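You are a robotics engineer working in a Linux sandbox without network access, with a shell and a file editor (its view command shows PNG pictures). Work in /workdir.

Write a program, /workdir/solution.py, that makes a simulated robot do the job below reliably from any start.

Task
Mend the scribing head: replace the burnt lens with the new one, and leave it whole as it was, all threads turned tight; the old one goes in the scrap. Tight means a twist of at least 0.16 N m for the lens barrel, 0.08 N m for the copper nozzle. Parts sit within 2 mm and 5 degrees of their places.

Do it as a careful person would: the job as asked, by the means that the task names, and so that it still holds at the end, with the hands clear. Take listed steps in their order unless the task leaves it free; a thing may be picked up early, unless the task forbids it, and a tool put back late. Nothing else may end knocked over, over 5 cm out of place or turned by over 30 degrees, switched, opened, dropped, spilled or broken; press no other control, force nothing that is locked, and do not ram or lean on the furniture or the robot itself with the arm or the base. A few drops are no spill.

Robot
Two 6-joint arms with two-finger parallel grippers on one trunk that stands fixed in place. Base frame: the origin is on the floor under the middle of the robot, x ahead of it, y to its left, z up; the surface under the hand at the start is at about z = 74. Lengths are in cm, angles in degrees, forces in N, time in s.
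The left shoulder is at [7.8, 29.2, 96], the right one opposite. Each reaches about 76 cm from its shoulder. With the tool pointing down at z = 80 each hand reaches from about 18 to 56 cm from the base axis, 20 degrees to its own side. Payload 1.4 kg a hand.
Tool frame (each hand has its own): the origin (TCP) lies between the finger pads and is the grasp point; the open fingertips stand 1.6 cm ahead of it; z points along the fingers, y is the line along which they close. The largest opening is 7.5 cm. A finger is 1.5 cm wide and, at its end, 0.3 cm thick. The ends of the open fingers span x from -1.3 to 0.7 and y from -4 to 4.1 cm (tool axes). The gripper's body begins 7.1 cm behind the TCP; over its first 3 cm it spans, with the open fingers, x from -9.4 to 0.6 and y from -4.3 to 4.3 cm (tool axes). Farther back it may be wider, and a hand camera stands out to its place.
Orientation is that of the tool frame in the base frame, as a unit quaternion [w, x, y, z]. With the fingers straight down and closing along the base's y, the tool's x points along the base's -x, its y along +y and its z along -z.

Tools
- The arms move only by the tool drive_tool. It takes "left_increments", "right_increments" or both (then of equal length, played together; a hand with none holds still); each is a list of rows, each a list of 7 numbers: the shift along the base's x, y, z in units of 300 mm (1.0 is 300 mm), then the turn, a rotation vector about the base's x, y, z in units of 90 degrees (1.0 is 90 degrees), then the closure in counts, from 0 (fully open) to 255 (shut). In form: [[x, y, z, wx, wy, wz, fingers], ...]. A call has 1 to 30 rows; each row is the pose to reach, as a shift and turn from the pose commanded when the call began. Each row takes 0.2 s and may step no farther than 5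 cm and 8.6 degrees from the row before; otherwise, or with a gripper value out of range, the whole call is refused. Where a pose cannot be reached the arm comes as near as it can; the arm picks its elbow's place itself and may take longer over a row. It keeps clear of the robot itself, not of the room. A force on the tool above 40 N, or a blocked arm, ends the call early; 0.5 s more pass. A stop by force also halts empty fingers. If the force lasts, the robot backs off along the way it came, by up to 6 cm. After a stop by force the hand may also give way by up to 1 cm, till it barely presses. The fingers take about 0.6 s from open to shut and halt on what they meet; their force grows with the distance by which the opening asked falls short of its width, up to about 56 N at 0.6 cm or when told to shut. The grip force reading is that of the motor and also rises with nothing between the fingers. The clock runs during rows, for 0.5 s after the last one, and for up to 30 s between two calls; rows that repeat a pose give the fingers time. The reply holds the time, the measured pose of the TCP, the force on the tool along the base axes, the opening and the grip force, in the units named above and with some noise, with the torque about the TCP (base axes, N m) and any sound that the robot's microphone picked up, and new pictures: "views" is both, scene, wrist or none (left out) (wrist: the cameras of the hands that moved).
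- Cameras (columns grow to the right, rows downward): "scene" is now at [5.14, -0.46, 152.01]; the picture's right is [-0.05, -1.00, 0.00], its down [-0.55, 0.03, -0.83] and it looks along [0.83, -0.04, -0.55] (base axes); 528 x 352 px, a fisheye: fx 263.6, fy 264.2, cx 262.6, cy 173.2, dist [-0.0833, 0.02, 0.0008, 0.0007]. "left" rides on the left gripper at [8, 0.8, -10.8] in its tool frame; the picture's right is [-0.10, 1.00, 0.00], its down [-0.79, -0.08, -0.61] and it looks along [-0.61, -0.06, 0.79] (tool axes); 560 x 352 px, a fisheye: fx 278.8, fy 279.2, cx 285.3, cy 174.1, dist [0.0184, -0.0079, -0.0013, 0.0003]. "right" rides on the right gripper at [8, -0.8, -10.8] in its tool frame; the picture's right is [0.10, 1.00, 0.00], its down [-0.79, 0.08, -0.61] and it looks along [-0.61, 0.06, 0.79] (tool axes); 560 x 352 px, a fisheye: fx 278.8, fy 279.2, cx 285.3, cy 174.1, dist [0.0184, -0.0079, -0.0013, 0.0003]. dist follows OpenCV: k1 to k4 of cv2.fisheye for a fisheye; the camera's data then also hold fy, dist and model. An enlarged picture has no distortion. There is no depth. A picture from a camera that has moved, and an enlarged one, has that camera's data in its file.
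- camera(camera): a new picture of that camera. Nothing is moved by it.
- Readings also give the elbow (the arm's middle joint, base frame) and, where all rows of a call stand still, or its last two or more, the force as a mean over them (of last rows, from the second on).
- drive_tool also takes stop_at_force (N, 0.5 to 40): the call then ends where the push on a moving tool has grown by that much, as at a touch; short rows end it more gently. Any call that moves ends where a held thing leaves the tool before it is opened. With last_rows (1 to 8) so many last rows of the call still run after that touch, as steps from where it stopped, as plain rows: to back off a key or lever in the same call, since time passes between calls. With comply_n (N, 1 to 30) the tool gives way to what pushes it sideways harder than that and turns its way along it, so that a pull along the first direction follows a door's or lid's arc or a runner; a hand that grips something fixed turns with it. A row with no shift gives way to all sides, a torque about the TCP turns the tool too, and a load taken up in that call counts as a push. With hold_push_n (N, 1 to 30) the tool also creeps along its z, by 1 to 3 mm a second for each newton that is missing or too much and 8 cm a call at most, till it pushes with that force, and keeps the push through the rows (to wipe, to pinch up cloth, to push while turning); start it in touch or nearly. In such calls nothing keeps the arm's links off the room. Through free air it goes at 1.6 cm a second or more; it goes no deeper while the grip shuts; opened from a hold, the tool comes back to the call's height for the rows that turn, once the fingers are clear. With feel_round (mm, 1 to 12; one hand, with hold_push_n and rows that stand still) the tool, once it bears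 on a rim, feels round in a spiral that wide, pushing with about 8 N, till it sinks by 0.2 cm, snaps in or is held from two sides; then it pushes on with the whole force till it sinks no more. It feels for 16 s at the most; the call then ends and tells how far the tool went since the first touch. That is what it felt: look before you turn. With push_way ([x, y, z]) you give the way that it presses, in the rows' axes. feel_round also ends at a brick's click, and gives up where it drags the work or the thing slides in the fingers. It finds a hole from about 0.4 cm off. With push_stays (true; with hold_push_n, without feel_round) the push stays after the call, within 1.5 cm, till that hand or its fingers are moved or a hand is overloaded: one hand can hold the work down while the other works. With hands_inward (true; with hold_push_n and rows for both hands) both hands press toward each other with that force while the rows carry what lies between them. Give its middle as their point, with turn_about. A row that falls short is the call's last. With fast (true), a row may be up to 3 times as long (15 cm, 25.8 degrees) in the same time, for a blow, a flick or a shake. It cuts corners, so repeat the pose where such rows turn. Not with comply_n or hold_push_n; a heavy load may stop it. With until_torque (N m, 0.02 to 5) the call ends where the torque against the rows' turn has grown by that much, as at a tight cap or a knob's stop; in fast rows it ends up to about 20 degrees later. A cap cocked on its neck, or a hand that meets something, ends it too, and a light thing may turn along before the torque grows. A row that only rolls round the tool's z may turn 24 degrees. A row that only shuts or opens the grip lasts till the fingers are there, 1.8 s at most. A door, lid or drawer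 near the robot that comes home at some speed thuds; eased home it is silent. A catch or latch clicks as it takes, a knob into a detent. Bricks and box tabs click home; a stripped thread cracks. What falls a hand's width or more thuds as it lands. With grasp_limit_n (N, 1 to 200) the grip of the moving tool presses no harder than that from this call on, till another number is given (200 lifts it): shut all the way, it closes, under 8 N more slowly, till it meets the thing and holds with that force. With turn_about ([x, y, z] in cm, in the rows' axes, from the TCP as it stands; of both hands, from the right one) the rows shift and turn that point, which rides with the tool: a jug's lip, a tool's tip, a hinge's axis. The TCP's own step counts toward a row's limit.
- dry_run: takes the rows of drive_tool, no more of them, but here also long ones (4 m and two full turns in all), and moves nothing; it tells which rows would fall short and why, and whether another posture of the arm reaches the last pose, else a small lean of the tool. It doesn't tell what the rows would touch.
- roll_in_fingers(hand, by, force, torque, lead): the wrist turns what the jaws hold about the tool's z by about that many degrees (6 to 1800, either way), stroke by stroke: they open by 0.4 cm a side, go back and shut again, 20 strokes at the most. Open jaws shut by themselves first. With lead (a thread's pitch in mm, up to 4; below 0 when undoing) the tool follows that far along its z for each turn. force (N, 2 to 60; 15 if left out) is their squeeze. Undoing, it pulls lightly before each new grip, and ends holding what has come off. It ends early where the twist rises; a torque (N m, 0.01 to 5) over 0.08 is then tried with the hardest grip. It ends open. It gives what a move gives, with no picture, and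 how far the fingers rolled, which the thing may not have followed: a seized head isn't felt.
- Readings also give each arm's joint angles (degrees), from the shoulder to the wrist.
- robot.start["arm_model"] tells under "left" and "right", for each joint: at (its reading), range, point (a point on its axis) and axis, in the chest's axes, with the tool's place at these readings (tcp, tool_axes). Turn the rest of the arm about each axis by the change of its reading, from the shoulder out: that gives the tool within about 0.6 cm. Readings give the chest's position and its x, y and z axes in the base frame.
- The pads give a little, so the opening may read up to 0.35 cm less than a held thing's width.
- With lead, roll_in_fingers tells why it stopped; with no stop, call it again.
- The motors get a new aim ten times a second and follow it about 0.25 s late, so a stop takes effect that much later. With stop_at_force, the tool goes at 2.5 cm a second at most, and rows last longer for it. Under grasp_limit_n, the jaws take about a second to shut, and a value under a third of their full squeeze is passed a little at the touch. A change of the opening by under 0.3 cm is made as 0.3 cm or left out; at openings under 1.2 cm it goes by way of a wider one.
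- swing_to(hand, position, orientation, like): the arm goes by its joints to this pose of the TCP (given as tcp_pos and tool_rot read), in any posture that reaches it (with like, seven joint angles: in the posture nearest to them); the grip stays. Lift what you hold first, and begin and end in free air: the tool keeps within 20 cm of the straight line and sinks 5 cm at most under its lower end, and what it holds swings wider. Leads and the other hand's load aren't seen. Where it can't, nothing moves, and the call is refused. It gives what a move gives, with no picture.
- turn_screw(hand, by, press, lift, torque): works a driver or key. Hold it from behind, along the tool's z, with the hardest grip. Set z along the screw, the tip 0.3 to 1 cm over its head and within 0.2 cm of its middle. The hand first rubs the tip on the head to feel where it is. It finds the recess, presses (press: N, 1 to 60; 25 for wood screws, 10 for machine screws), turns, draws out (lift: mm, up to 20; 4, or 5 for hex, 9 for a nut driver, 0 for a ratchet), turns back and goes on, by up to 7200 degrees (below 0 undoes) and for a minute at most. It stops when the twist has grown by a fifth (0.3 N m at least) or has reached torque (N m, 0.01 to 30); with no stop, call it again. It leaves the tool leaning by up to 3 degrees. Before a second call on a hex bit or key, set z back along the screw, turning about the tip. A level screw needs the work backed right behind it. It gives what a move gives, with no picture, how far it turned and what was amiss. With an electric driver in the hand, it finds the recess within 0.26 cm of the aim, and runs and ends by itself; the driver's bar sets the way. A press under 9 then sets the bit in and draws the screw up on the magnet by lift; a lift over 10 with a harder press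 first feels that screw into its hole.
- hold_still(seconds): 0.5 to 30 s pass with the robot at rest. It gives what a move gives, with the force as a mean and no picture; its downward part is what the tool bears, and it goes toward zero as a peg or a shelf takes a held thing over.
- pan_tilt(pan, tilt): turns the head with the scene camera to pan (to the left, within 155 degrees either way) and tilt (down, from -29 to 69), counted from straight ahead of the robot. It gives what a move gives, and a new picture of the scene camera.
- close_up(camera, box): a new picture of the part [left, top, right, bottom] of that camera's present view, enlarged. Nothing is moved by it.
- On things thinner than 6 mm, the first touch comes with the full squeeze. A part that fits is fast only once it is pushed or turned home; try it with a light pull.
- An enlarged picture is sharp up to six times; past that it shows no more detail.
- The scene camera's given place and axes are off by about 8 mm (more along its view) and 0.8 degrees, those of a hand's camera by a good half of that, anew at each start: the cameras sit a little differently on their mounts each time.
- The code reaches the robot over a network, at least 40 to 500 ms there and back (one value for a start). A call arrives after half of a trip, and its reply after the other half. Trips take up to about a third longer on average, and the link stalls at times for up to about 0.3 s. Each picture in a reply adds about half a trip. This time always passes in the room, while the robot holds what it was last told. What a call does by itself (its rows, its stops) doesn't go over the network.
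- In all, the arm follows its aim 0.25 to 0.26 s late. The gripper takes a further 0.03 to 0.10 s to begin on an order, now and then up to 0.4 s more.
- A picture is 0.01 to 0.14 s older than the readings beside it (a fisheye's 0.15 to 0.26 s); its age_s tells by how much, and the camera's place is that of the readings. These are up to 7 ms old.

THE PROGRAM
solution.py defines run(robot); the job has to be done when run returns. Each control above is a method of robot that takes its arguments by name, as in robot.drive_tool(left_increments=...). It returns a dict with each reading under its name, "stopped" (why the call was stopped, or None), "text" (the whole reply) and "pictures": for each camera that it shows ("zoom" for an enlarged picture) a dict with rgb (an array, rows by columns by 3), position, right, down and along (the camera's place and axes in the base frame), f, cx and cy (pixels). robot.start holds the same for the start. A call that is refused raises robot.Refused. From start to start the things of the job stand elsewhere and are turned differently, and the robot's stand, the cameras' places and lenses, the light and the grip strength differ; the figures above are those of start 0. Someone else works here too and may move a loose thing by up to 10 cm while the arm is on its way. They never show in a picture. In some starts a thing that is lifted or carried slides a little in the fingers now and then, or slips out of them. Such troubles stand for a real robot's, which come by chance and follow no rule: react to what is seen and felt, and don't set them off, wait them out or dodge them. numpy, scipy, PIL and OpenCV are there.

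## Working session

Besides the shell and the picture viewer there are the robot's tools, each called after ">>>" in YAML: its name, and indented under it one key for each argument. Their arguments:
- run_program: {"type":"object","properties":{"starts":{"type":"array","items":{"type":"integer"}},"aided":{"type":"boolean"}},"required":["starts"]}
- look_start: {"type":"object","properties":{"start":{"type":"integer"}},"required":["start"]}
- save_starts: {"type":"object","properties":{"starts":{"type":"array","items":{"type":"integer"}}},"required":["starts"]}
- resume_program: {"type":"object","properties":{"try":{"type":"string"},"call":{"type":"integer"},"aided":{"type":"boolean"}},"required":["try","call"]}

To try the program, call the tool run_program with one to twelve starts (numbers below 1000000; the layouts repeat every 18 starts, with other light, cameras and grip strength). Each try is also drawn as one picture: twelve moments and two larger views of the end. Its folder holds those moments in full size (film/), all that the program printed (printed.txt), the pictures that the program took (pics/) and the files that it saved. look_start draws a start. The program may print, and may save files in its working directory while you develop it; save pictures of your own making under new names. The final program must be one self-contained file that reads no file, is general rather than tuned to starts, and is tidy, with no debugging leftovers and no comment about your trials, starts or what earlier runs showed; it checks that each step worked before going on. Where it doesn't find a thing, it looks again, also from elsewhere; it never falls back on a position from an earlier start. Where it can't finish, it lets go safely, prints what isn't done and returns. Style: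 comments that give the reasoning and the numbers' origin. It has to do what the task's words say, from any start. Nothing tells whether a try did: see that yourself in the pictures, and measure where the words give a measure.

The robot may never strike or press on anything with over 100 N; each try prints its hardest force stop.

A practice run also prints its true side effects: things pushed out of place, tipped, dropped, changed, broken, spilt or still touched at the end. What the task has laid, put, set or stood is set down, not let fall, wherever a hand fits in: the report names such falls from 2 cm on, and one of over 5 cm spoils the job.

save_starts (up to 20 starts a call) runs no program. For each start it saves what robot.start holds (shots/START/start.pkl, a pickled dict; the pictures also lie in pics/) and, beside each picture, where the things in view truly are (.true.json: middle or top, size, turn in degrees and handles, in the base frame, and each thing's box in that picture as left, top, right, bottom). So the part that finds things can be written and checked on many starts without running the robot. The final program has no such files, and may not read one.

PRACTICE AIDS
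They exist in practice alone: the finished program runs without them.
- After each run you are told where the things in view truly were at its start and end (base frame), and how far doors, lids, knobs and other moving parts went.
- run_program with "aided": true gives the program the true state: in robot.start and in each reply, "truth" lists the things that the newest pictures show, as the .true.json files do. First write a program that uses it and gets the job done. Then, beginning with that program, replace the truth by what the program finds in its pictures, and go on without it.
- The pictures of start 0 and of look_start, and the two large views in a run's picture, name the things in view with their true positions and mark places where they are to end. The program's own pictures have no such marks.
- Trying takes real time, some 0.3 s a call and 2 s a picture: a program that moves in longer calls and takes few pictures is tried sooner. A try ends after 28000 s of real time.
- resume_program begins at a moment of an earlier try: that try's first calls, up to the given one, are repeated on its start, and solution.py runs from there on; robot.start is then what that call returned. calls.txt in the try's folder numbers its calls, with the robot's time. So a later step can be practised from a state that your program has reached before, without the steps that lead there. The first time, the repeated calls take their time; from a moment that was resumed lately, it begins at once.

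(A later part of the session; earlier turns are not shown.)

```bash
cd /workdir; cat src/c_parts.py
```

```text
# ---------------------------------------------------------------- the parts
# Dimensions were measured in enlarged hand-camera pictures. Each part's frame has its origin in the
# middle of its underside and z along its axis.

PLATE = np.array([4.19, 3.2, 0.83])     # half length, half width and height of the head's foot plate
WASHERS = [(x, y) for x in (3.43, -3.43) for y in (2.4, -2.4)]
BLOCK, BLOCK_TOP = 2.37, 4.2            # half width and top of the block on the plate
COLLAR_R, COLLAR_TOP = 1.8, 5.2         # the brass collar on the block
SEAT = 4.8                              # underside of a lens that sits in the collar
RING_R, RING_H, MOUTH_R = 1.745, 1.8, 1.5       # the lenses and rings are all of one size
SPIGOT, PITCH = 0.4, 1.4                # each ring's narrower foot sinks into the ring below
SPIGOT_R, BORE_R = 1.4, 1.145           # it ends in a chamfer of 0.15 cm
RIM_TIGHT, RIM_FREE = 4.3, 4.6          # the barrel's rim above the bench: screwed home, and off its thread
THREAD = 1080                           # that is three turns, at 1 mm a turn
BARREL_R, BARREL_SHOULDER = 2.32, 6.88  # its knurled wall: radius and height
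BARREL_BORE = 1.83                      # its radius inside a chamfer of 0.2 cm
NOZZLE_R, NOZZLE_FOOT, NOZZLE_SHOULDER, NOZZLE_TIP = 1.215, 8.22, 9.15, 10.2    # above the barrel's rim
CONE_R = (1.05, 0.18)                   # the nozzle's radius at its shoulder and its tip
TRAY_HALF, TRAY_H, TRAY_FLOOR = 5.93, 2.2, 0.4

BURNT, NEW = "burnt lens", "new lens"
ABOVE_LENS = ["spacer ring", "cover window", "gas ring"]        # from the bottom up, as on the leaflet
RINGS = {BURNT: "brass", NEW: "brass", **dict(zip(ABOVE_LENS, ("white", "red", "blue")))}

# How far a thing's pose may lie from what is expected (cm, then degrees).
STANDING = [2, 2, 0.25, 0.8, 0.8, 5]
FROM_AFAR = [2, 2, 0.05, 1, 1, 5]
FREE = [0.5, 0.5, 0.5, 3, 3, 3]
TOPPLED = [1, 1, 1, 8, 8, 8]


def cylinder(T, radius, bottom, top):
    return apply(T, np.vstack([arc("dark", radius, z, 16)[:, :3] for z in (bottom, top)]))


def cuboid(T, half_x, half_y, bottom, top):
    return apply(T, [(x, y, z) for x in (half_x, -half_x) for y in (half_y, -half_y) for z in (bottom, top)])


def post_gap(points, radius, bottom, top):
    """About how far points are from a cylinder, in its frame."""
    return np.max([np.hypot(points[..., 0], points[..., 1]) - radius, bottom - points[..., 2], points[..., 2] - top], axis=0)


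def box_gap(points, half):
    return (np.concatenate([np.abs(points[..., :2]), points[..., 2:]], -1) - half).max(-1)


def facing(view, T, radius):
    """The eye's bearing in the part's frame, and half the angle of a cylinder's wall that it sees."""
    eye = apply(inv(T), view.eye)
    return np.arctan2(eye[1], eye[0]), np.arccos(np.clip(radius / max(norm(eye[:2]), 1e-6), -0.95, 0.95))


def beyond(view, T, z, up):
    """Whether the eye is above (`up` is 1) or below (-1) this height in a part's frame."""
    return up * (apply(inv(T), view.eye)[2] - z) > 0


def rim_outline(view, T, shade, radius, z, up, count, free=True):
    """What shows of a cylinder's upper or lower rim: the far side of a `free` end that faces the eye, else the near."""
    bearing, half = facing(view, T, radius)
    if free and beyond(view, T, z, up):
        bearing, half = bearing + np.pi, np.pi - half
    edges = arc(shade, radius, z, count, bearing, 0.93 * half)
    edges[:, 8] = up
    return placed(T, [edges])


def flank_outline(view, T, shade, radii, heights, count=6):
    """The two straight sides of a cylinder or cone that has these radii at these two heights."""
    radius = np.polyval(np.polyfit(heights, radii, 1), apply(inv(T), view.eye)[2])
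    bearing, half = facing(view, T, radius)
    edges = []
    for out in arc(shade, 1, 0, 2, bearing, 2 * half)[:, :3]:
        start, end = np.outer(radii, out) + np.outer(heights, UP)
        edges.append(edge(shade, np.linspace(start, end, count + 2)[1:-1], unit(end - start), out))
    return placed(T, edges)


def box_outline(view, T, shade, half, radius, count, foot=True):
    """The silhouette of a box with rounded edges: its near sides' feet and its far sides' tops."""
    eye, edges = apply(inv(T), view.eye), []
    for out in np.array([(1, 0, 0), (-1, 0, 0), (0, 1, 0), (0, -1, 0)], float):
        middle, along = out * (half - radius), np.cross(UP, out) * (half - radius)
        near = (eye - middle) @ out > 0
        middle = middle + UP * (0.75 * radius if near else half[2] - radius)
        if foot or not near:
            edges.append(bevel(shade, eye, middle - along, middle + along, out, radius, count))
    return edges


def base_outline(view, T):
    """The dark plate and block against the bench, and the washers."""
    plate = box_outline(view, T, "dark", PLATE, 0.12, 24)
    for centre in WASHERS:
        plate += [arc("dark", 0.164, 1.02, 8, centre=centre), arc("light", 0.34, 0.99, 12, centre=centre)]
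    block = box_outline(view, T, "dark", np.array([BLOCK, BLOCK, BLOCK_TOP]), 0.12, 16, foot=False)
    return np.vstack([unhidden(view, placed(T, plate), [cuboid(T, BLOCK, BLOCK, PLATE[2], BLOCK_TOP)]),
                      unhidden(view, placed(T, block), [cuboid(T, *PLATE[:2], 0, PLATE[2])])])


def nozzle_outline(view, T):
    """The copper nozzle, in the barrel's frame: its knurled wall, and the cone where that stands out from it."""
    wall = np.vstack([rim_outline(view, T, "copper", NOZZLE_R, NOZZLE_FOOT, -1, 24, free=False),
                      rim_outline(view, T, "copper", NOZZLE_R, NOZZLE_SHOULDER, 1, 24),
                      flank_outline(view, T, "copper", [NOZZLE_R] * 2, [NOZZLE_FOOT, NOZZLE_SHOULDER], 3)])
    tip = flank_outline(view, T, "copper", CONE_R, [NOZZLE_SHOULDER, NOZZLE_TIP])
    cone = np.vstack([cylinder(T, radius, z, z) for radius, z in zip(CONE_R, (NOZZLE_SHOULDER, NOZZLE_TIP))])
    edges = [unhidden(view, wall, [cone]), unhidden(view, tip, [cylinder(T, NOZZLE_R, NOZZLE_FOOT, NOZZLE_SHOULDER)])]
    if beyond(view, T, NOZZLE_TIP + 5, 1):
        edges.append(placed(T, [arc("dark", 0.075, NOZZLE_TIP, 6)]))
    edges = np.vstack(edges)
    uv, normal = in_picture(view, edges)
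    before_tray = sample(view.coloured("red"), uv + normal * 0.15 * view.scale(apply(T, UP * NOZZLE_FOOT))) > 0.5
    edges[before_tray, 9] = list(SHADES).index("copper on red")
    return edges


def ring_outline(view, T, shade, radius=RING_R, foot=SPIGOT, top=RING_H, bare=True, stands_out=True):
    """A ring's wall against what lies around it, and its rims if it is `bare` of other rings. Its foot
    `stands_out` unless it sits on its own colour. Bevels take 0.02 cm off the edges."""
    edges = [rim_outline(view, T, shade, radius - 0.015, foot + 0.02, -1, 24 * stands_out, free=False),
             flank_outline(view, T, shade, [radius] * 2, [foot, top])]
    if bare:
        edges.append(rim_outline(view, T, shade, radius - 0.03, top - 0.025, 1, 28))
    if bare and beyond(view, T, top + 3, 1):
        edges.append(placed(T, [arc(shade, radius - RING_R + MOUTH_R, top, 16, facing(view, T, radius)[0], 1.0, side=-1)]))
    return np.vstack(edges)


def underside_outline(view, T, shade):
    """The lower end of a ring that does not stand on it. Only this tells its top from its bottom."""
    spigot = np.vstack([rim_outline(view, T, shade, SPIGOT_R - 0.15, 0, -1, 28),
                        flank_outline(view, T, shade, [SPIGOT_R] * 2, [0.15, SPIGOT], 2)])
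    shoulder = rim_outline(view, T, shade, RING_R - 0.02, SPIGOT + 0.02, -1, 24)
    edges = [unhidden(view, spigot, [cylinder(T, RING_R, SPIGOT, RING_H)]),
             unhidden(view, shoulder, [cylinder(T, SPIGOT_R, 0, SPIGOT)])]
    if beyond(view, T, -3, -1):
        edges.append(placed(T, [arc(shade, BORE_R, 0, 32, side=-1)]))
    return np.vstack(edges)


def wall_is(view, T, colour, radius, bottom, top):
    """Whether a cylinder's near wall has this colour, as far as it shows."""
    bearing, _ = facing(view, T, radius)
    wall = np.vstack([arc("dark", radius, z, 9, bearing, 0.7)[:, :3] for z in np.linspace(bottom, top, 7)[2:5]])
    coloured = view.values(view.coloured(colour), apply(T, wall))
    return len(coloured) < 6 or coloured.mean() > 0.5


class Thing:
    """Something on the bench, with the pose T at which it was last seen. A subclass gives its `outline`,
    its `posts` (radius, bottom and top of the cylinders that hold it), and the `mark` by which it is
    spotted from afar (colour, height and width)."""

    yaws = [0]      # the turns in which it looks different
    seen = 0.6      # the share of its outline that shows it where it is expected: chance gets to about 0.5
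    sure = 0.75     # and the share that tells it from all else in a picture
    rings = ()      # the lenses and rings that it holds, from the bottom up
    T = None
    floor = BENCH   # what it stands on
    hold = None     # its pose in the tool frame, while it is held
    toppled = False     # whether it has fallen and is yet to be stood on the bench
    settles = (0, 0)    # from what tilt it drops to rest when it is let go: on its foot, and on its side

    @property
    def height(self):
        return max(top for _, _, top in self.posts())

    @property
    def centre(self):
        return apply(self.T, UP * self.height / 2)

    def solids(self, T):
        return [cylinder(T, *post) for post in self.posts()]

    def gaps(self, points):
        return [post_gap(points, *post) for post in self.posts()]

    def distance(self, points):
        """About how far these points are from the thing; below zero inside it."""
        return np.min(self.gaps(apply(inv(self.T), points)), axis=0)

    def holds(self, part):
        return part is self or bool(set(self.rings) & set(part.rings))

    def seat(self, part):
        """How high on this thing a part's underside lies, or would lie if it were put on."""
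        return PITCH * len([ring for ring in self.rings if ring not in part.rings])

    def give(self, part):
        self.rings = [ring for ring in self.rings if ring not in part.rings]

    def take(self, part):
        self.rings = [*self.rings, *part.rings]

    def visible(self, view, T):
        return unhidden(view, self.outline(view, T), view.covers)

    def guess(self, view, T, reach, yaws):
        return search(view, self.visible, [T @ spin(yaw) for yaw in yaws], reach)

    def eased(self, hold, place):
        """A hold to set a fallen part down by. It arrives tilted, which spares the hand as much lean."""
        lean = wrap(np.degrees(np.arctan2(-hold[0, 2], -hold[2, 2])) + tilt_of(place), 180)
        tilt = np.clip(lean - np.clip(lean, -15, 35), *self.settles[tilt_of(place) > 45] * np.array([-1, 1])) * self.toppled
        middle = apply(hold, UP * self.height / 2)
        return pose(middle, rot([0, -tilt, 0])) @ pose(-middle) @ hold

    def rivals(self, view, T):
        """The poses that are easily mistaken for T."""
        return []

    def genuine(self, view, T):
        """Whether the colours at a pose that suits the outline are this thing's."""
        return True


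class Tray(Thing):
    name = "scrap tray"
    yaws = range(0, 90, 6)
    sure = 0.4      # its label breaks the outline, and nothing else is so large and red

    def posts(self):
        return [(1.35 * TRAY_HALF, 0, TRAY_H)]

    def solids(self, T):
        return [cuboid(T, TRAY_HALF, TRAY_HALF, 0, TRAY_H)]

    def gaps(self, points):
        outer = box_gap(points, [TRAY_HALF, TRAY_HALF, TRAY_H])
        return [np.maximum(outer, TRAY_HALF - 0.6 - np.abs(points[..., :2]).max(-1))]

    def mark(self):
        return "red", TRAY_H / 2, 2.4 * TRAY_HALF

    def outline(self, view, T):
        return placed(T, box_outline(view, T, "red", np.array([TRAY_HALF, TRAY_HALF, TRAY_H]), 0.2, 20))


class Barrel(Thing):
    """The barrel with the nozzle on it. Held 4.2 cm above its rim, the nozzle's tip just clears the palm."""

    name = "barrel"
    seen = 0.5      # it loses edges against the bench, but copper ones don't come by chance
    width, grip_height, grip_force = 2 * BARREL_R, 4.2, 45
    depth = SEAT + SPIGOT + 4 * PITCH - RIM_FREE        # how far it goes down over the stack

    def posts(self):
        return [(BARREL_R, 0, BARREL_SHOULDER), (NOZZLE_R, BARREL_SHOULDER, NOZZLE_TIP)]

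    def holding(self, lean):
        return holding(self.grip_height, lean)

    def mark(self):
        return "copper", NOZZLE_SHOULDER, 2 * NOZZLE_R

    def body(self, view, T):
        """What hides the nozzle from an eye that is nearer the open end."""
        return [cylinder(T, BARREL_R, 0, BARREL_SHOULDER)] * int(beyond(view, T, NOZZLE_FOOT, -1))

    def outline(self, view, T):
        """Grey metal hardly shows against the bench: what does is the nozzle, the rim before the head, and the dark bore."""
        if not self.toppled:
            rim = rim_outline(view, T, "light", BARREL_R, 0, -1, 30 * (T[2, 3] > BENCH + 3.5), free=False)
            return np.vstack([nozzle_outline(view, T), rim])
        edges = [unhidden(view, nozzle_outline(view, T), self.body(view, T)),
                 flank_outline(view, T, "light", [BARREL_R] * 2, [0, BARREL_SHOULDER], 8)]
        if beyond(view, T, -3, -1):
            near = facing(view, T, BARREL_R)[0]
            edges.append(placed(T, [arc("light", BARREL_BORE, 0.2, 20, near + np.pi, 1.5, side=-1),
                                    arc("light", BARREL_BORE + 0.17, 0, 16, near, 1.1, side=-1)]))
        return np.vstack(edges)

    def genuine(self, view, T):
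        view = view.covered(self.body(view, T)) if self.toppled else view
        return wall_is(view, T, "copper", NOZZLE_R, NOZZLE_FOOT, NOZZLE_SHOULDER)


class Pile(Thing):
    """One or more rings, nested from the bottom up. The fingers take the lowest, and the others ride on it."""

    # The fingertips end 0.7 cm under the grip: half a centimetre clear of the ring below.
    width, grip_height, grip_force, depth = 2 * RING_R, 1.6, 15, SPIGOT
    settles = (24, 11)      # half of what would tip it over

    def __init__(self, rings):
        self.rings = list(rings)

    @property
    def name(self):
        return self.rings[0] + " with what is on it" * (len(self.rings) > 1)

    def posts(self):
        return [(RING_R, SPIGOT, SPIGOT + PITCH * len(self.rings))]

    def holding(self, lean):
        """Fingers that come from the side or from below reach less far down the wall."""
        return holding(np.interp(abs(lean), [45, 135], [self.grip_height, RING_H + SPIGOT - self.grip_height]), lean)

    def mark(self):
        return RINGS[self.rings[-1]], PITCH * len(self.rings), 2.2 * RING_R

    def outline(self, view, T):
        in_collar = abs(T[2, 3] - BENCH - SEAT) < 0.7 and RINGS[self.rings[0]] == "brass"
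        edges = [ring_outline(view, T @ spin(0, PITCH * level), RINGS[ring], bare=ring == self.rings[-1],
                              stands_out=level > 0 or not (in_collar or self.toppled))
                 for level, ring in enumerate(self.rings)]
        if not self.toppled:
            return np.vstack(edges)
        # Fallen rings lie half in one another: an edge is hidden where another ring's colour lies inside it.
        edges = np.vstack([*edges, underside_outline(view, T, RINGS[self.rings[0]])])
        uv, normal = in_picture(view, edges)
        inside = uv - normal * 0.1 * view.scale(T[:3, 3])
        foreign = set(RINGS.values()) - {RINGS[ring] for ring in self.rings}
        return edges[sum((sample(view.coloured(colour), inside) for colour in foreign), np.zeros(len(edges))) < 0.5]

    def rivals(self, view, T):
        """A ring's wall has the same silhouette upside down, and turned half round about the line of sight."""
        middle = apply(T, UP * (RING_H + SPIGOT) / 2)
        turned = pose(middle, rot(180 * unit(middle - view.eye))) @ pose(-middle) @ T
        over = pose(UP * (RING_H + SPIGOT), rot([180, 0, 0]))
        return [T @ over, turned, turned @ over] if len(self.rings) == 1 else []

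    def genuine(self, view, T):
        """The burnt glass is scorched orange from 0.5 to 1 cm off its middle; the new one is pale blue."""
        if not all(wall_is(view, T @ spin(0, PITCH * level), RINGS[ring], RING_R, SPIGOT, RING_H)
                   for level, ring in enumerate(self.rings)):
            return False
        glass, eye = arc("dark", 0.75, 1.2, 24)[:, :3], apply(inv(T), view.eye)
        in_mouth = np.linalg.norm((glass + (eye - glass) * (RING_H - 1.2) / (eye[2] - 1.2))[:, :2], axis=1) < MOUTH_R - 0.1
        glass = view.values(view.shade("copper"), apply(T, glass[in_mouth & (eye[2] > RING_H)]))
        return self.rings[-1] not in (BURNT, NEW) or len(glass) < 12 or (np.median(glass) > 0.15) == (self.rings[-1] == BURNT)


class Thread:
    """A part that screws on to the head: its width, the height at which to grip it, the twist to give it
    and the push that keeps the head from turning along."""

    def __init__(self, name, width, height, torque, press):
        self.name, self.width, self.height, self.torque, self.press = name, width, height, torque, press
        self.undone = 0.0       # degrees
        self.tight = False      # whether it has been felt to be tight


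class Head(Thing):
    """The base with its collar, the rings in the collar and the barrel, if that is on."""

    name = "head"
    yaws = range(0, 180, 6)

    def __init__(self, rings, barrel):
        self.rings, self.barrel = list(rings), barrel
        # The torque reading errs by up to 0.1 N m, so each twist is well over what the task asks.
        self.thread = Thread("barrel", Barrel.width, RIM_TIGHT + Barrel.grip_height + 0.15, 0.45, 20)
        self.nozzle = Thread("nozzle", 2 * NOZZLE_R, RIM_TIGHT + NOZZLE_FOOT + 0.75, 0.2, 10)
        self.dragged = 0.0      # degrees by which the hand has turned the whole head
        self.askew = False      # whether its topmost part has to come off and go on anew

    @property
    def rim(self):
        return np.interp(self.thread.undone, [0, THREAD], [RIM_TIGHT, RIM_FREE])

    @property
    def top(self):
        """What shows on the base. The barrel hides the rings."""
        return self.barrel or (Pile(self.rings) if self.rings else None)

    def holds(self, part):
        return part is self.barrel or super().holds(part)

    def place(self, part):
        return self.T @ spin(0, self.seat(part))

    def seat(self, part):
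        return self.rim if isinstance(part, Barrel) else SEAT + super().seat(part)

    def give(self, part):
        super().give(part)
        self.barrel, self.askew = None, False

    def take(self, part):
        super().take(part)
        part.toppled = False
        self.barrel = part if isinstance(part, Barrel) else None

    def posts(self):
        posts, top = [(norm(PLATE[:2]), 0, PLATE[2]), (1.4 * BLOCK, 0, BLOCK_TOP), (COLLAR_R, BLOCK_TOP, COLLAR_TOP)], self.top
        return posts + [(radius, self.seat(top) + low, self.seat(top) + high) for radius, low, high in (top.posts() if top else [])]

    def gaps(self, points):
        """The gas fitting stands out from one end of the block, as far as the plate does."""
        return [box_gap(points, PLATE), box_gap(points, [PLATE[0], BLOCK, BLOCK_TOP - 1]),
                box_gap(points, [BLOCK, BLOCK, BLOCK_TOP]), *super().gaps(points)[2:]]

    def mark(self):
        if not self.top:
            return "brass", COLLAR_TOP, 2 * COLLAR_R
        colour, height, width = self.top.mark()
        return colour, self.seat(self.top) + height, width

    def outline(self, view, T):
        # Each layer hides what lies below it.
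        edges, top = unhidden(view, base_outline(view, T), [cylinder(T, COLLAR_R, BLOCK_TOP, COLLAR_TOP)]), self.top
        edges = np.vstack([edges, ring_outline(view, T, "brass", COLLAR_R, BLOCK_TOP - 0.02, COLLAR_TOP, not top)])
        if top:
            seat = T @ spin(0, self.seat(top))
            edges = np.vstack([unhidden(view, edges, top.solids(seat)), top.outline(view, seat)])
        return edges

    def genuine(self, view, T):
        return not self.top or self.top.genuine(view, T @ spin(0, self.seat(self.top)))

    def guess(self, view, T, reach, yaws):
        """A camera that is a few degrees off sees the nozzle beside its place, so it is sought by itself."""
        if reach < 2 or not self.barrel:
            return super().guess(view, T, reach, yaws)

        def base(view, T):
            edges = self.visible(view, T)
            return edges[apply(inv(T), edges[:, :3])[:, 2] < BLOCK_TOP + 0.05]

        foot = search(view, base, [T @ spin(yaw) for yaw in yaws], reach)
        barrel = search(view, nozzle_outline, [T @ spin(0, self.rim)], reach)
        axis = unit(apply(barrel, UP * NOZZLE_SHOULDER) - foot[:3, 3])
        return nudge(foot, np.r_[0, 0, 0, np.degrees(np.cross(foot[:3, 2], axis))])


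def marks(view, thing):
    """Each patch in a picture that has the colour and size of a thing's mark, as the point where that would be."""
    colour, height, width = thing.mark()
    patches, _ = ndimage.label(ndimage.binary_closing(view.coloured(colour), iterations=2))
    for rows, columns in ndimage.find_objects(patches):
        low, high = np.array([columns.start, rows.start]), np.array([columns.stop, rows.stop])
        mark = view.onto((low + high - 1) / 2, BENCH + height)[0]
        if view.inside(np.array([low, high])).all() and 0.4 < (high - low).max() / view.scale(mark) / width < 1.9:
            yield mark


def best_fit(view, thing, fits):
    """Of fits in different attitudes, the one that explains the most and neither lies in the bench nor floats over it."""
    fits = [fit for fit in fits if fit.score > 0 and thing.genuine(view, fit.T)
            and -1 < np.vstack(thing.solids(fit.T))[:, 2].min() - BENCH < 3]
    return max(fits, key=lambda fit: fit.score, default=Fit(thing.T))


def weigh_rivals(view, thing, fit, share=0.0):
    """The best of a fit and of those of its rivals that show this share of their outline."""
    rivals = [refine(view, thing.visible, T, TOPPLED, 0.3) for T in thing.rivals(view, fit.T)] if fit.score > 0 else []
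    return best_fit(view, thing, [fit, *(rival for rival in rivals if rival.share > share)])


def fit_standing(view, thing, mark):
    """Fit a thing that stands with its mark about at this point."""
    guess = thing.guess(view, standing(mark), max(2.0, thing.mark()[2] / 3), thing.yaws)
    slack = STANDING if view.eye[2] < BENCH + 55 else FROM_AFAR
    fit = refine(view, thing.visible, guess, slack, 0.4, standing(guess[:2, 3], yaw_of(guess)))
    return fit if thing.genuine(view, fit.T) else Fit(thing.T)


def fit_fallen(view, thing, mark):
    """Fit a part in any attitude, with its mark on the line of sight to this point. The attitudes tried
    lie some 30 degrees apart. Rings that lie on their side are loose, so a pile counts only if it stands."""
    tilts = zip(range(0, 181, 30), (1, 6, 10, 14, 10, 6, 1)) if len(thing.rings) < 2 else [(0, 1)]
    fits = []
    for R in (rot(UP * yaw) @ rot([0, tilt, 0]) for tilt, count in tilts for yaw in np.arange(count) * 360 / count):
        offset = R[:, 2] * (thing.mark()[1] - 0.3)
        height = offset[2] - np.vstack(thing.solids(pose(R=R)))[:, 2].min()
        guess = search(view, thing.visible, [pose(view.onto(view.pix(mark), BENCH + height)[0] - offset, R)], 1.3)
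        if thing.genuine(view, guess):
            fits.append(refine(view, thing.visible, guess, [2, 2, 2, 20, 20, 20], 0.45))
    fits = [fit for fit in fits if len(thing.rings) < 2 or (tilt_of(fit.T) < 30 and fit.share > 0.8)]
    return weigh_rivals(view, thing, best_fit(view, thing, fits))
```

```bash
cd /workdir; cat src/d_arm.py; cat dev/trace.py dev/mk.sh dev/mkr.sh dev/res.py dev/r1.py dev/r2.py dev/r4.py dev/brief.sh
```

```text
# ---------------------------------------------------------------- the arms

JOINTS = [0, 1, 3, 4, 5, 6]     # of the seven angles in the readings, the third never moves
OPEN, TIP = 7.5, 1.6            # widest opening, and the fingertips ahead of the TCP


# A finger's silhouette in its camera: up the pad's far edge, over the tip and down the finger's back.
# Tool frame, with y counted from the pad's face; triangulated from pictures at several openings.
FINGER = np.array([(-5.03, 0.23, -3.41), (-1.81, -0.01, 0.12), (-0.49, -0.02, 1.56), (0.5, -0.02, 1.6),
                   (0.55, 0.26, 1.7), (0.66, 0.73, -1.2), (0.77, 2.23, -4.97)])


def finger_solids(opening):
    """The two fingers, and the slide that they run on, in the tool frame."""
    tip = np.vstack([FINGER[1:6], [(-2.9, 0.05, -1.2), (0.66, 0, -1.2)]])
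    root = np.array([*tip[-3:], (0.8, 2.9, -6.7), (0.8, 0.3, -6.7), (-7.5, 0.3, -6.7)])
    fingers = [(shape + [0, opening / 2, 0]) * [1, side, 1] for side in (1, -1) for shape in (tip, root)]
    return [*fingers, cuboid(pose([-4.3, 0, 0]), 5.1, 6.0, -9.0, -6.5)]


def finger_outline(view, T, opening):
    edges = []
    for side in (1, -1):
        corners = (FINGER + [0, opening / 2, 0]) * [1, side, 1]
        outward = [(0, -side, 0)] * 3 + [(1, 0, 1)] + [(0, side, 0)] * 2
        for start, end, out, count in zip(corners, corners[1:], outward, (10, 8, 8, 5, 14, 16)):
            points = start + np.linspace(0.15, 0.85, count)[:, None] * (end - start)
            edges.append(edge("dark", points, unit(end - start), out))
    return unhidden(view, placed(T, edges), [])


class Arm:
    """One arm. Its readings are off by degrees, so it carries a model of that error, which every sight of
    the head improves. All poses that go in and out are true ones by that model."""

    # Doubt about each joint's reading: a fixed offset, a drift over 60 degrees of travel, and the sag
    # under the arm's weight (degrees per N m); then about the camera's turn on its mount.
    DOUBT = np.r_[0.7, 2.0, 2.5, 2.5, 2.0, 3.5, [0.4] * 6, 0.01, 0.15, 0.3, 1.0, 1.0, 0.01, [0.45] * 3]

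    def __init__(self, robot, side):
        self.robot, self.side = robot, side
        start = robot.start
        model, chest = start["arm_model"][side], pose(start["chest position"], np.array(start["chest axes"]).T)
        self.zero = np.array(model["at"])[JOINTS]
        self.limits = np.array(model["range"])[JOINTS]
        self.points = apply(chest, np.array(model["point"])[JOINTS])
        self.axes = unit(np.array(model["axis"])[JOINTS] @ chest[:3, :3].T)
        self.tool = chest @ pose(model["tcp"], Rotation.from_matrix(np.array(model["tool_axes"]).T).as_matrix())
        self.shoulder = self.points[0]
        self.errors = np.zeros(len(self.DOUBT))
        self.sightings = []
        self.take(start)
        self.command = self.read
        self.closure = 0
        self.load = None
        self.mount = inv(self.read) @ View(start["pictures"][side]).given    # the camera as the robot places it
        self.mount_error = np.zeros(3)

    # -- kinematics

    def chain(self, angles):
        """For rows of joint angles: the tool's poses, and each joint's point and axis."""
        angles = np.atleast_2d(angles)
        R, t = np.tile(np.eye(3), (len(angles), 1, 1)), np.zeros((len(angles), 3))
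        points, axes = [], []
        for point, axis, angle in zip(self.points, self.axes, (angles - self.zero).T):
            points.append(R @ point + t)
            axes.append(R @ axis)
            R = R @ rot(angle[:, None] * axis)
            t = points[-1] - R @ point
        T = np.tile(np.eye(4), (len(angles), 1, 1))
        T[:, :3, :3], T[:, :3, 3] = R, t
        return T @ self.tool, np.stack(points, 1), np.stack(axes, 1)

    def misreading(self, angles, errors):
        """True minus read joint angles."""
        T, points, axes = self.chain(angles)
        # Rough link masses (kg) suffice: the sag per N m is fitted.
        links = [(1.4, points[:, 1:3].mean(1)), (1.0, points[:, 2:4].mean(1)), (0.45, points[:, 3:5].mean(1)),
                 (0.4, points[:, 5]), (0.7, (T @ [-4, 0, -8, 1])[:, :3])]
        weight = np.stack([sum(mass * 0.098 * (np.cross(UP, centre - points[:, j]) * axes[:, j]).sum(1)
                               for mass, centre in links[max(0, j - 1):]) for j in range(6)], 1)
        usual = np.array([0, 30, 90, 60, 90, 0]), np.array([0, 8, 5, 0, 0, 0])     # a working posture, its torques
        return errors[:6] + errors[6:12] * (angles - usual[0]) / 60 + errors[12:18] * (weight - usual[1])

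    def correction(self, angles, errors):
        """What takes a read pose to the true one."""
        angles = np.atleast_2d(angles)
        return self.chain(angles + self.misreading(angles, errors))[0] @ np.linalg.inv(self.chain(angles)[0])

    def solve(self, poses):
        """The joint readings at which the tool truly has these poses, and their room to the joints' ends."""
        poses = np.array(poses).reshape(-1, 4, 4)
        way = poses[:, :3, 3] - 16 * poses[:, :3, 2] - 4 * poses[:, :3, 0] - self.shoulder      # to the wrist
        bearing = np.degrees(np.arctan2(way[:, 1], way[:, 0]))
        angles = np.tile([0.0, 30, 80, 60, 90, 0], (len(poses), 1))
        heading = np.degrees(np.arctan2(-poses[:, 0, 1], poses[:, 1, 1]))
        angles[:, [0, 5]] = np.c_[bearing, wrap(bearing - heading)] * self.axes[0, 2]       # the arms mirror each other
        for _ in range(14):
            T, points, axes = self.chain(angles)
            # A radian of turn counts as much as 20 cm of way.
            turn = np.radians(rotvec(poses[:, :3, :3] @ T[:, :3, :3].transpose(0, 2, 1)))
            miss = np.c_[poses[:, :3, 3] - T[:, :3, 3], 20 * turn]
            J = np.concatenate([np.cross(axes, T[:, None, :3, 3] - points), 20 * axes], 2)
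            step = np.degrees(np.linalg.solve(J @ J.transpose(0, 2, 1) + 0.5 * np.eye(6), J @ miss[..., None])[..., 0])
            angles = angles + step * np.minimum(1, 25 / np.maximum(np.abs(step).max(1, keepdims=True), 1e-9))
        angles = angles - self.misreading(angles - self.misreading(angles, self.errors), self.errors)
        # The elbow is kept 12 degrees short of straight, where the arm would lose a direction.
        ends = self.limits + np.outer([0, 0, 1, 0, 0, 0], [22, 0])
        room = np.minimum(angles - ends[:, 0], ends[:, 1] - angles).min(1)
        return angles, np.where(np.linalg.norm(miss, axis=1) < 0.02, room, -90)

    # -- readings

    def take(self, reply):
        side = self.side
        w, x, y, z = reply[side + "_tool_rot"]
        self.read = pose(reply[side + "_tcp_pos"], Rotation.from_quat([x, y, z, w]).as_matrix())
        self.angles = np.array(reply[side + "_joint angles"])[JOINTS]
        self.opening = reply[side + "_opening"]
        self.force = np.array(reply.get(side + "_mean force", reply[side + "_contact_force"]))
        self.moment = np.array(reply[side + "_moment"])
        self.reply = reply

    @property
    def T(self):
        return self.correction(self.angles, self.errors)[0] @ self.read

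    @property
    def aim(self):
        """Where the hand is told to be."""
        return self.correction(self.angles, self.errors)[0] @ self.command

    @property
    def lag(self):
        return gap(self.read, self.command)

    def bearing(self, point):
        return float(np.degrees(np.arctan2(*(np.asarray(point)[:2] - self.shoulder[:2])[::-1])))

    def distance(self, point):
        return norm(np.asarray(point)[:2] - self.shoulder[:2])

    # -- moving

    def send(self, rows, **options):
        """Command these poses, as the robot reads them. Returns why it stopped early, if it did."""
        for first in range(0, len(rows), 30):
            chunk = rows[first:first + 30]
            increments = [[*map(float, gap(T, self.command) / [30, 30, 30, 90, 90, 90]), self.closure] for T in chunk]
            self.take(self.robot.drive_tool(**{self.side + "_increments": increments}, views="none", **options))
            stopped = self.reply["stopped"]
            # After a stop, or a row that fell short, the robot commands the place where the hand has got to.
            self.command = self.read if stopped or "out of reach" in self.reply["text"] else chunk[-1]
            load = self.load
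            if load and self.opening < load.width - 0.8:
                self.load = None
                raise Slip(f"the {load.name} slipped out of the fingers")
            if load and "left the tool" in (stopped or ""):
                raise Slip(f"some of the {load.name} slipped out of the fingers")
            if stopped:
                return stopped
        return None

    def follow(self, poses, rest=1, **options):
        """Go through these poses and stay `rest` rows at the last."""
        angles, room = self.solve(poses)
        if room.min() < 0:
            raise Trouble(f"a pose is out of the {self.side} arm's reach")
        poses = list(self.chain(angles)[0])
        limits = (14.0, 25.0) if options.get("fast") else (4.8, 8.5)
        rows = [T for A, B in zip([self.command] + poses, poses) for T in line(A, B, *limits)]
        return self.send(rows + rows[-1:] * rest, **options)

    def move(self, goal, step=1.0, **options):
        return self.follow(line(self.aim, goal, step), **options)

    def settle(self, goal, tolerance):
        """Move, and make up for what the hand falls short. The servos make up for about half by themselves."""
        for attempt in range(3):
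            miss = gap(goal, self.T)
            if norm(miss[:3]) < tolerance:
                break
            self.move(nudge(self.aim, 0.6 * miss) if attempt else goal)

    def open_to(self, width):
        self.load = None
        closure = int(round(255 * (1 - width / OPEN)))
        if closure != self.closure:
            self.closure = closure
            self.send([self.command] * 3)

    def squeeze(self, force, width):
        """Shut the fingers. Whether they have met something this wide; the pads give up to 0.35 cm."""
        self.closure = 255
        for _ in range(2):      # the gripper is sometimes late
            self.send([self.command] * 4, grasp_limit_n=force)
            if self.opening < width + 0.15:
                break
        return width - 0.45 < self.opening < width + 0.15

    # -- seeing

    def locate(self, view):
        """Put a view of this hand's camera where the camera truly is."""
        view.mount = pose(self.mount_error) @ inv(self.read) @ view.given
        view.T = self.T @ pose(R=rot(self.errors[18:])) @ view.mount
        view.covers = [apply(self.T, solid) for solid in finger_solids(self.opening)]
        return view

    def find_fingers(self):
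        """The camera sits up to 1.3 cm from its given place. The fingers in its picture tell where."""
        def outline(view, T):
            return finger_outline(view, T, self.opening)

        view = self.look(apply(self.T, np.vstack([(FINGER[1:6] + [0, self.opening / 2, 0]) * [1, s, 1] for s in (1, -1)])), 35)
        depths = [pose(unit(self.T[:3, 3] - view.eye) * d) @ self.T for d in np.arange(-1.5, 1.6, 0.3)]
        fit = refine(view, outline, search(view, outline, depths, 1.2), [1, 1, 1, 0.3, 0.3, 0.3], 0.25, self.T)
        if fit.share > 0.6:
            self.mount_error -= apply(inv(self.T), fit.T[:3, 3])
        return fit.share > 0.6

    def learn(self, view, fit, stand):
        """Take in a sight of the head, which stands level on the bench, and fit the error model anew. Sights
        with the same `stand` show it at the same place. Returns the head's pose."""
        _, points, axes = self.chain(self.angles)
        # Play in the joints, about 0.12 degrees each, is what the model can't follow.
        play = np.c_[np.radians(np.cross(axes[0], fit.T[:3, 3] - points[0])), axes[0]]
        doubt = fit.doubt + 0.12 ** 2 * play.T @ play + np.diag(np.square([0.01] * 3 + [0.1] * 3))
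        self.sightings.append((self.angles, self.read, view.mount @ inv(view.T) @ fit.T,
                               np.linalg.cholesky(np.linalg.inv(doubt)).T, stand))
        angles, read, seen, weights, stands = map(np.array, zip(*self.sightings))

        def misses(errors, trust):
            heads = self.correction(angles, errors) @ read @ pose(R=rot(errors[18:])) @ seen
            result = np.zeros((len(heads), 6))
            for each in np.unique(stands):
                rows = np.flatnonzero(stands == each)
                level = standing(heads[rows[-1], :2, 3], yaw_of(heads[rows[-1]]))
                miss = np.c_[heads[rows, :3, 3] - level[:3, 3], rotvec(heads[rows, :3, :3] @ level[:3, :3].T)]
                W = weights[rows] * trust[rows, None, None]
                miss, free = (W @ miss[..., None]).ravel(), W[:, :, [0, 1, 5]].reshape(-1, 3)
                result[rows] = (miss - free @ np.linalg.lstsq(free, miss, rcond=None)[0]).reshape(-1, 6)
            return result.ravel()

        trust = np.ones(len(angles))
        for _ in range(3):
            miss = misses(self.errors, trust)
            J = np.stack([(misses(self.errors + 0.01 * step, trust) - miss) / 0.01 for step in np.diag(self.DOUBT)], 1)
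            step = np.linalg.solve(J.T @ J + np.eye(len(self.DOUBT)), -J.T @ miss - self.errors / self.DOUBT)
            self.errors = self.errors + step * self.DOUBT
            # A sight that disagrees with the rest, as of a head that was tipped or pushed, loses its say.
            trust = 1 / np.sqrt(1 + np.square((miss + J @ step).reshape(-1, 6) / trust[:, None]).sum(1) / 16)
        self.trust = trust
        before = view.T
        self.locate(view)
        return view.T @ inv(before) @ fit.T

    def look(self, points, border=8):
        """An enlarged picture that holds these points."""
        wide = View(self.robot.start["pictures"][self.side])
        wide.T = self.T @ pose(self.mount_error) @ self.mount
        return self.locate(enlarge(self.robot, self.side, wide, points, border))

    def glance(self):
        return self.locate(View(self.robot.camera(camera=self.side)["pictures"][self.side]))


def enlarge(robot, camera, wide, points, border):
    uv = np.clip(wide.pix(points), 0, wide.size)
    # A box under a sixth of the picture's width shows no more detail.
    half = np.clip(np.ptp(uv, axis=0).max() / 2 + border, wide.size[0] / 12, wide.size[1] / 2)
    middle = np.clip((uv.min(0) + uv.max(0)) / 2, half, wide.size - half)
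    box = [int(v) for v in (*(middle - half), *(middle + half))]
    return View(robot.close_up(camera=camera, box=box)["pictures"]["zoom"])


# ---- development tracing
import functools, traceback, sys
DBG=open('dbg.txt','w',buffering=1); DEPTH=[0]; SPY=[None]
def say(*a): print(f'{len(LOG)-1:4d}'+' '*(1+DEPTH[0]),*a,file=DBG)
def _nm(a): return ' '.join(x.name for x in a if hasattr(x,'name'))
def _wrap(cls,name,after=None,quiet=False):
    f=getattr(cls,name)
    def g(self,*a,**k):
        if not quiet: say(name,_nm(a),'t',SPY[0].last.get('clock')); DEPTH[0]+=1
        try: r=f(self,*a,**k)
        except Trouble as e:
            if not quiet: say('!!',e)
            raise
        finally:
            if not quiet: DEPTH[0]-=1
        if after: after(self,r,*a,**k)
        return r
    setattr(cls,name,g)
def _truth(job,*a,**k):
    say('  TRUE','; '.join(f"{n.split()[-1] if 'barrel' in n or 'head' in n else n.split()[0]} {t['centre']} y{t['yaw']:.0f} t{t['tilt']}" for n,t in SPY[0].truth.items() if 'centre' in t and any(w in n for w in('head','lens','ring','window')) and 'coaster' not in n))
_refine=refine; LASTFIT=[None]
def refine(*a,**k):
    LASTFIT[0]=_refine(*a,**k); return LASTFIT[0]
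_best_fit=best_fit; LASTBEST=[None]
def best_fit(*a,**k):
    LASTBEST[0]=_best_fit(*a,**k); return LASTBEST[0]
_fit=Workplace.fit; FITS=[]
def fit(self,view,thing,reach,*a,**k):
    T0=thing.T; r=_fit(self,view,thing,reach,*a,**k); f=LASTFIT[0]
    if thing.toppled and thing is not self.arm.load and reach>2: f=LASTBEST[0]
    v=self.shaded(view,thing)
    say('fit',thing.name,f'{f.share:.2f}','d',gap(f.T,T0),'at',f.T[:3,3],*(('genuine',thing.genuine(v,f.T)) if isinstance(thing,Pile) else ()))
    FITS.append((len(LOG)-1,thing.name,f.share,v.T,thing.visible(v,f.T),f.T,T0,v.covers,(list(thing.rings),bool(getattr(thing,'barrel',0))),getattr(thing,'rim',0)))
    return r
Workplace.fit=fit
def _sent(arm,r,rows,**k):
    if r or 'short' in arm.reply['text'] or 'sound' in arm.reply['text'] or 'heard' in arm.reply['text']: say('TEXT',[l for l in arm.reply['text'].split('\n') if l and not l.startswith(('left_','right_','chest','head pan','clock','left joints','right joints'))])
_wrap(Arm,'send',_sent,True)
def _followed(arm,r,poses,**k):
    if norm(gap(arm.read,arm.command)[:3])>0.3 or abs(arm.force[2])>3.5 or abs(arm.moment[2])>0.12 or k.get('rest',1)>1 or r: say('lag',gap(arm.read,arm.command),'F',arm.force,'M',arm.moment[2],'hd',round(heading_of(arm.T),1),'z',arm.T[2,3].round(2))
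_wrap(Arm,'follow',_followed,True)
_wrap(Arm,'squeeze',lambda arm,r,*a:say('squeeze',a,r,arm.opening),True)
_wrap(Arm,'find_fingers',lambda arm,r:say('fingers',r,arm.mount_error),True)
_wrap(Arm,'learn',lambda arm,r,v,f,s:say('learn',f'{f.share:.2f}',s,'pred',gap(r,f.T),'at',r[:3,3],'trust',arm.trust),True)
_wrap(Planner,'route',lambda p,r,goal,step:say('route',len(r),'to',goal[:3,3],'hd',round(heading_of(goal)),'lean',round(angle_between(goal[:3,2],-UP)),'clear',p.clearance(r).min().round(1)),True)
_wrap(Wrench,'release',lambda w,r,h:say('release: undone',round(w.thread.undone),'dragged',round(w.head.dragged),'k',w.stiffness),True)
_wrap(Wrench,'twist',lambda w,r:say('twist',r,'undone',round(w.thread.undone)),True)
_wrap(Job,'came_along',lambda j,r,o,p:say('along',r),True)
_wrap(Job,'off_seat',lambda j,r,p:say('off',r),True)
_wrap(Job,'check_head',lambda j,r,v:say('check',r,[x[:3] for x in j.head.rings],bool(j.head.barrel),'askew',j.head.askew),True)
_wrap(Workplace,'spot',lambda j,r,v,t,n:r and say('spot',t.name,len(t.rings),t.centre.round(1),'axis',t.T[:3,2].round(2),'toppled',t.toppled),True)
_wrap(Workplace,'scan',lambda j,r,v,things,*a:say('scan',r,[(t.name,len(t.rings),t.T[:3,3].round(1).tolist()) for t in things if t in j.things]),True)
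for _n in 'survey calibrate seek pick set_down put_on unscrew tighten inspect find_missing leave make_room'.split():
    if hasattr(Job,_n): _wrap(Job,_n,None if _n in('seek','calibrate','pick') else _truth)
def traced(robot,main,**k):
    robot=SPY[0]=Spy(robot,**k)
    try: main(robot)
    except Exception: 
        print('FAILED',traceback.format_exc().strip().split('\n')[-1][-150:]); say(' < '.join(f'{f.name}:{f.lineno}' for f in traceback.extract_tb(sys.exc_info()[2])[::-1] if f.name!='g'),sys.exc_info()[1])
    finally: save(); pickle.dump(FITS,open('fits.pkl','wb'))
#!/bin/bash
# usage: mk.sh experiment.py
cd /workdir; cat src/[a-y]_*.py dev/dbg.py "$@" > solution.py; python3 -c "import ast;ast.parse(open('/workdir/solution.py').read())"
#!/bin/bash
# usage: mkr.sh RUN UPTO STATE script
cd /workdir; (echo "RUN='$1'; UPTO=$2; STATE=$3"; cat dev/res.py dev/$4.py) > /tmp/r.py; dev/mk.sh dev/trace.py /tmp/r.py
# resume after a drop: the survey and calibration are replayed from the old log (development only)
def resumed(robot):
    import re
    old=pickle.load(open(f'/workdir/runs/{RUN}/log.pkl','rb'))
    end=int(re.search(r'(\d+)  unscrew',open(f'/workdir/runs/{RUN}/dbg.txt').read()).group(1))
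    spy=SPY[0]=Spy(robot); spy.start=old[0][2]; LOG[0]=old[0]; spy._old=old[:end+1]
    job=Job(spy); job.survey(); job.calibrate(job.head); assert len(LOG)==end+1,(len(LOG),end)
    for _,_,r in old[:UPTO+1]:
        for t in r.get('truth',[]) or []: spy.truth[t['name']]=t
    r=spy.hold_still(seconds=0.5)
    for a in job.arms: a.take(r); a.command=a.read; a.closure=int(255*(1-a.opening/OPEN))
    job.head.rings,job.head.barrel=[[BURNT,*ABOVE_LENS],[],[NEW],[NEW,*ABOVE_LENS]][STATE],None
    job.head.thread.undone=THREAD; job.things=[job.head,job.tray]; job.unsure=True; job.mishap=job.arm.T[:3,3]
    return spy,job
def run(robot):
    traced(robot,lambda robot:Job(robot).work())
# drops parts on purpose, to practise recovery
def run(robot):
    rng=np.random.default_rng(int(abs(robot.start['left_joint angles'][0]*1000+robot.start['left_contact_force'][0]*10))+SEED)
    done=set(); first=FIRST[rng.integers(len(FIRST))]; order=[]
    _travel=Workplace.travel
    def travel(self,goal):
        arm=self.arm; key=arm.load and (arm.load.name,len(self.head.rings),NEW in self.head.rings)
        if key and key not in order: order.append(key)
        if not key or key in done or order.index(key)<first or len(done)>=MAXDROP: return _travel(self,goal)
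        done.add(key); spy=SPY[0]; real=spy._r
        class R:
            def __getattr__(s,n): return getattr(real,n)
            def drive_tool(s,**k):
                spy._r=real; nm=arm.side+'_increments'; rows=[list(r) for r in k[nm]]; n=int(rng.integers(0,len(rows)-1))
                rows=(rows+rows[-1:]*6)[:n+3]; w=int(255*(1-(arm.load.width+0.45)/OPEN))
                for r in rows[n:]: r[6]=w
                rows+=[rows[-1][:6]+[w]]*2+[rows[-1][:6]+[255]]*4
                k[nm]=rows[:30]; r=real.drive_tool(**k); r['stopped']='the held thing left the tool'
                print('DROP',len(LOG),key[0],'row',n,'of',len(k[nm]),'from',(arm.command[2,3]+30*rows[n][2]-arm.T[2,3]+(arm.T@arm.load.hold)[2,3]-BENCH).round(1))
                return r
        spy._r=R(); before=arm.load
        try: return _travel(self,goal)
        except Trouble:
            spy.truth.clear(); spy.close_up(camera='scene',box=[150,60,380,220]); arm.glance()
            print('   ','; '.join(f"{n[:8]} z{t['centre'][2]} t{t['tilt']}" for n,t in spy.truth.items() if 'centre' in t and any(w in n for w in('lens','ring','window')) and 'coaster' not in n)); raise
    Workplace.travel=travel
    _find=Job.find_missing
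    def find(self):
        try: _find(self)
        except Trouble as e: raise RuntimeError(str(e))
    Job.find_missing=find
    traced(robot,lambda robot:Job(robot).work())
def run(robot):
    try:
        spy,job=resumed(robot); job.fallen=True; say('RESUMED'); job.work()
    except Exception:
        print('FAILED',traceback.format_exc().strip().split('\n')[-1][-150:]); say(' < '.join(f'{f.name}:{f.lineno}' for f in traceback.extract_tb(sys.exc_info()[2])[::-1] if f.name!='g'),sys.exc_info()[1])
    finally: save(); pickle.dump(FITS,open('fits.pkl','wb'))
#!/bin/bash
# usage: brief.sh RUNDIR : the trace without the head's inspection
sed -n '/RESUMED/,$p' /workdir/runs/$1/dbg.txt | grep -vE " lag |fit head|check |inspect|scan |  off " | sed -E 's/head \[[^]]*\] y[-0-9]* t[0-9]*; //; s/ t None//; s/ genuine / g/; s/  +/ /g; s/\[ /[/g' | cut -c1-${2:-230}
```

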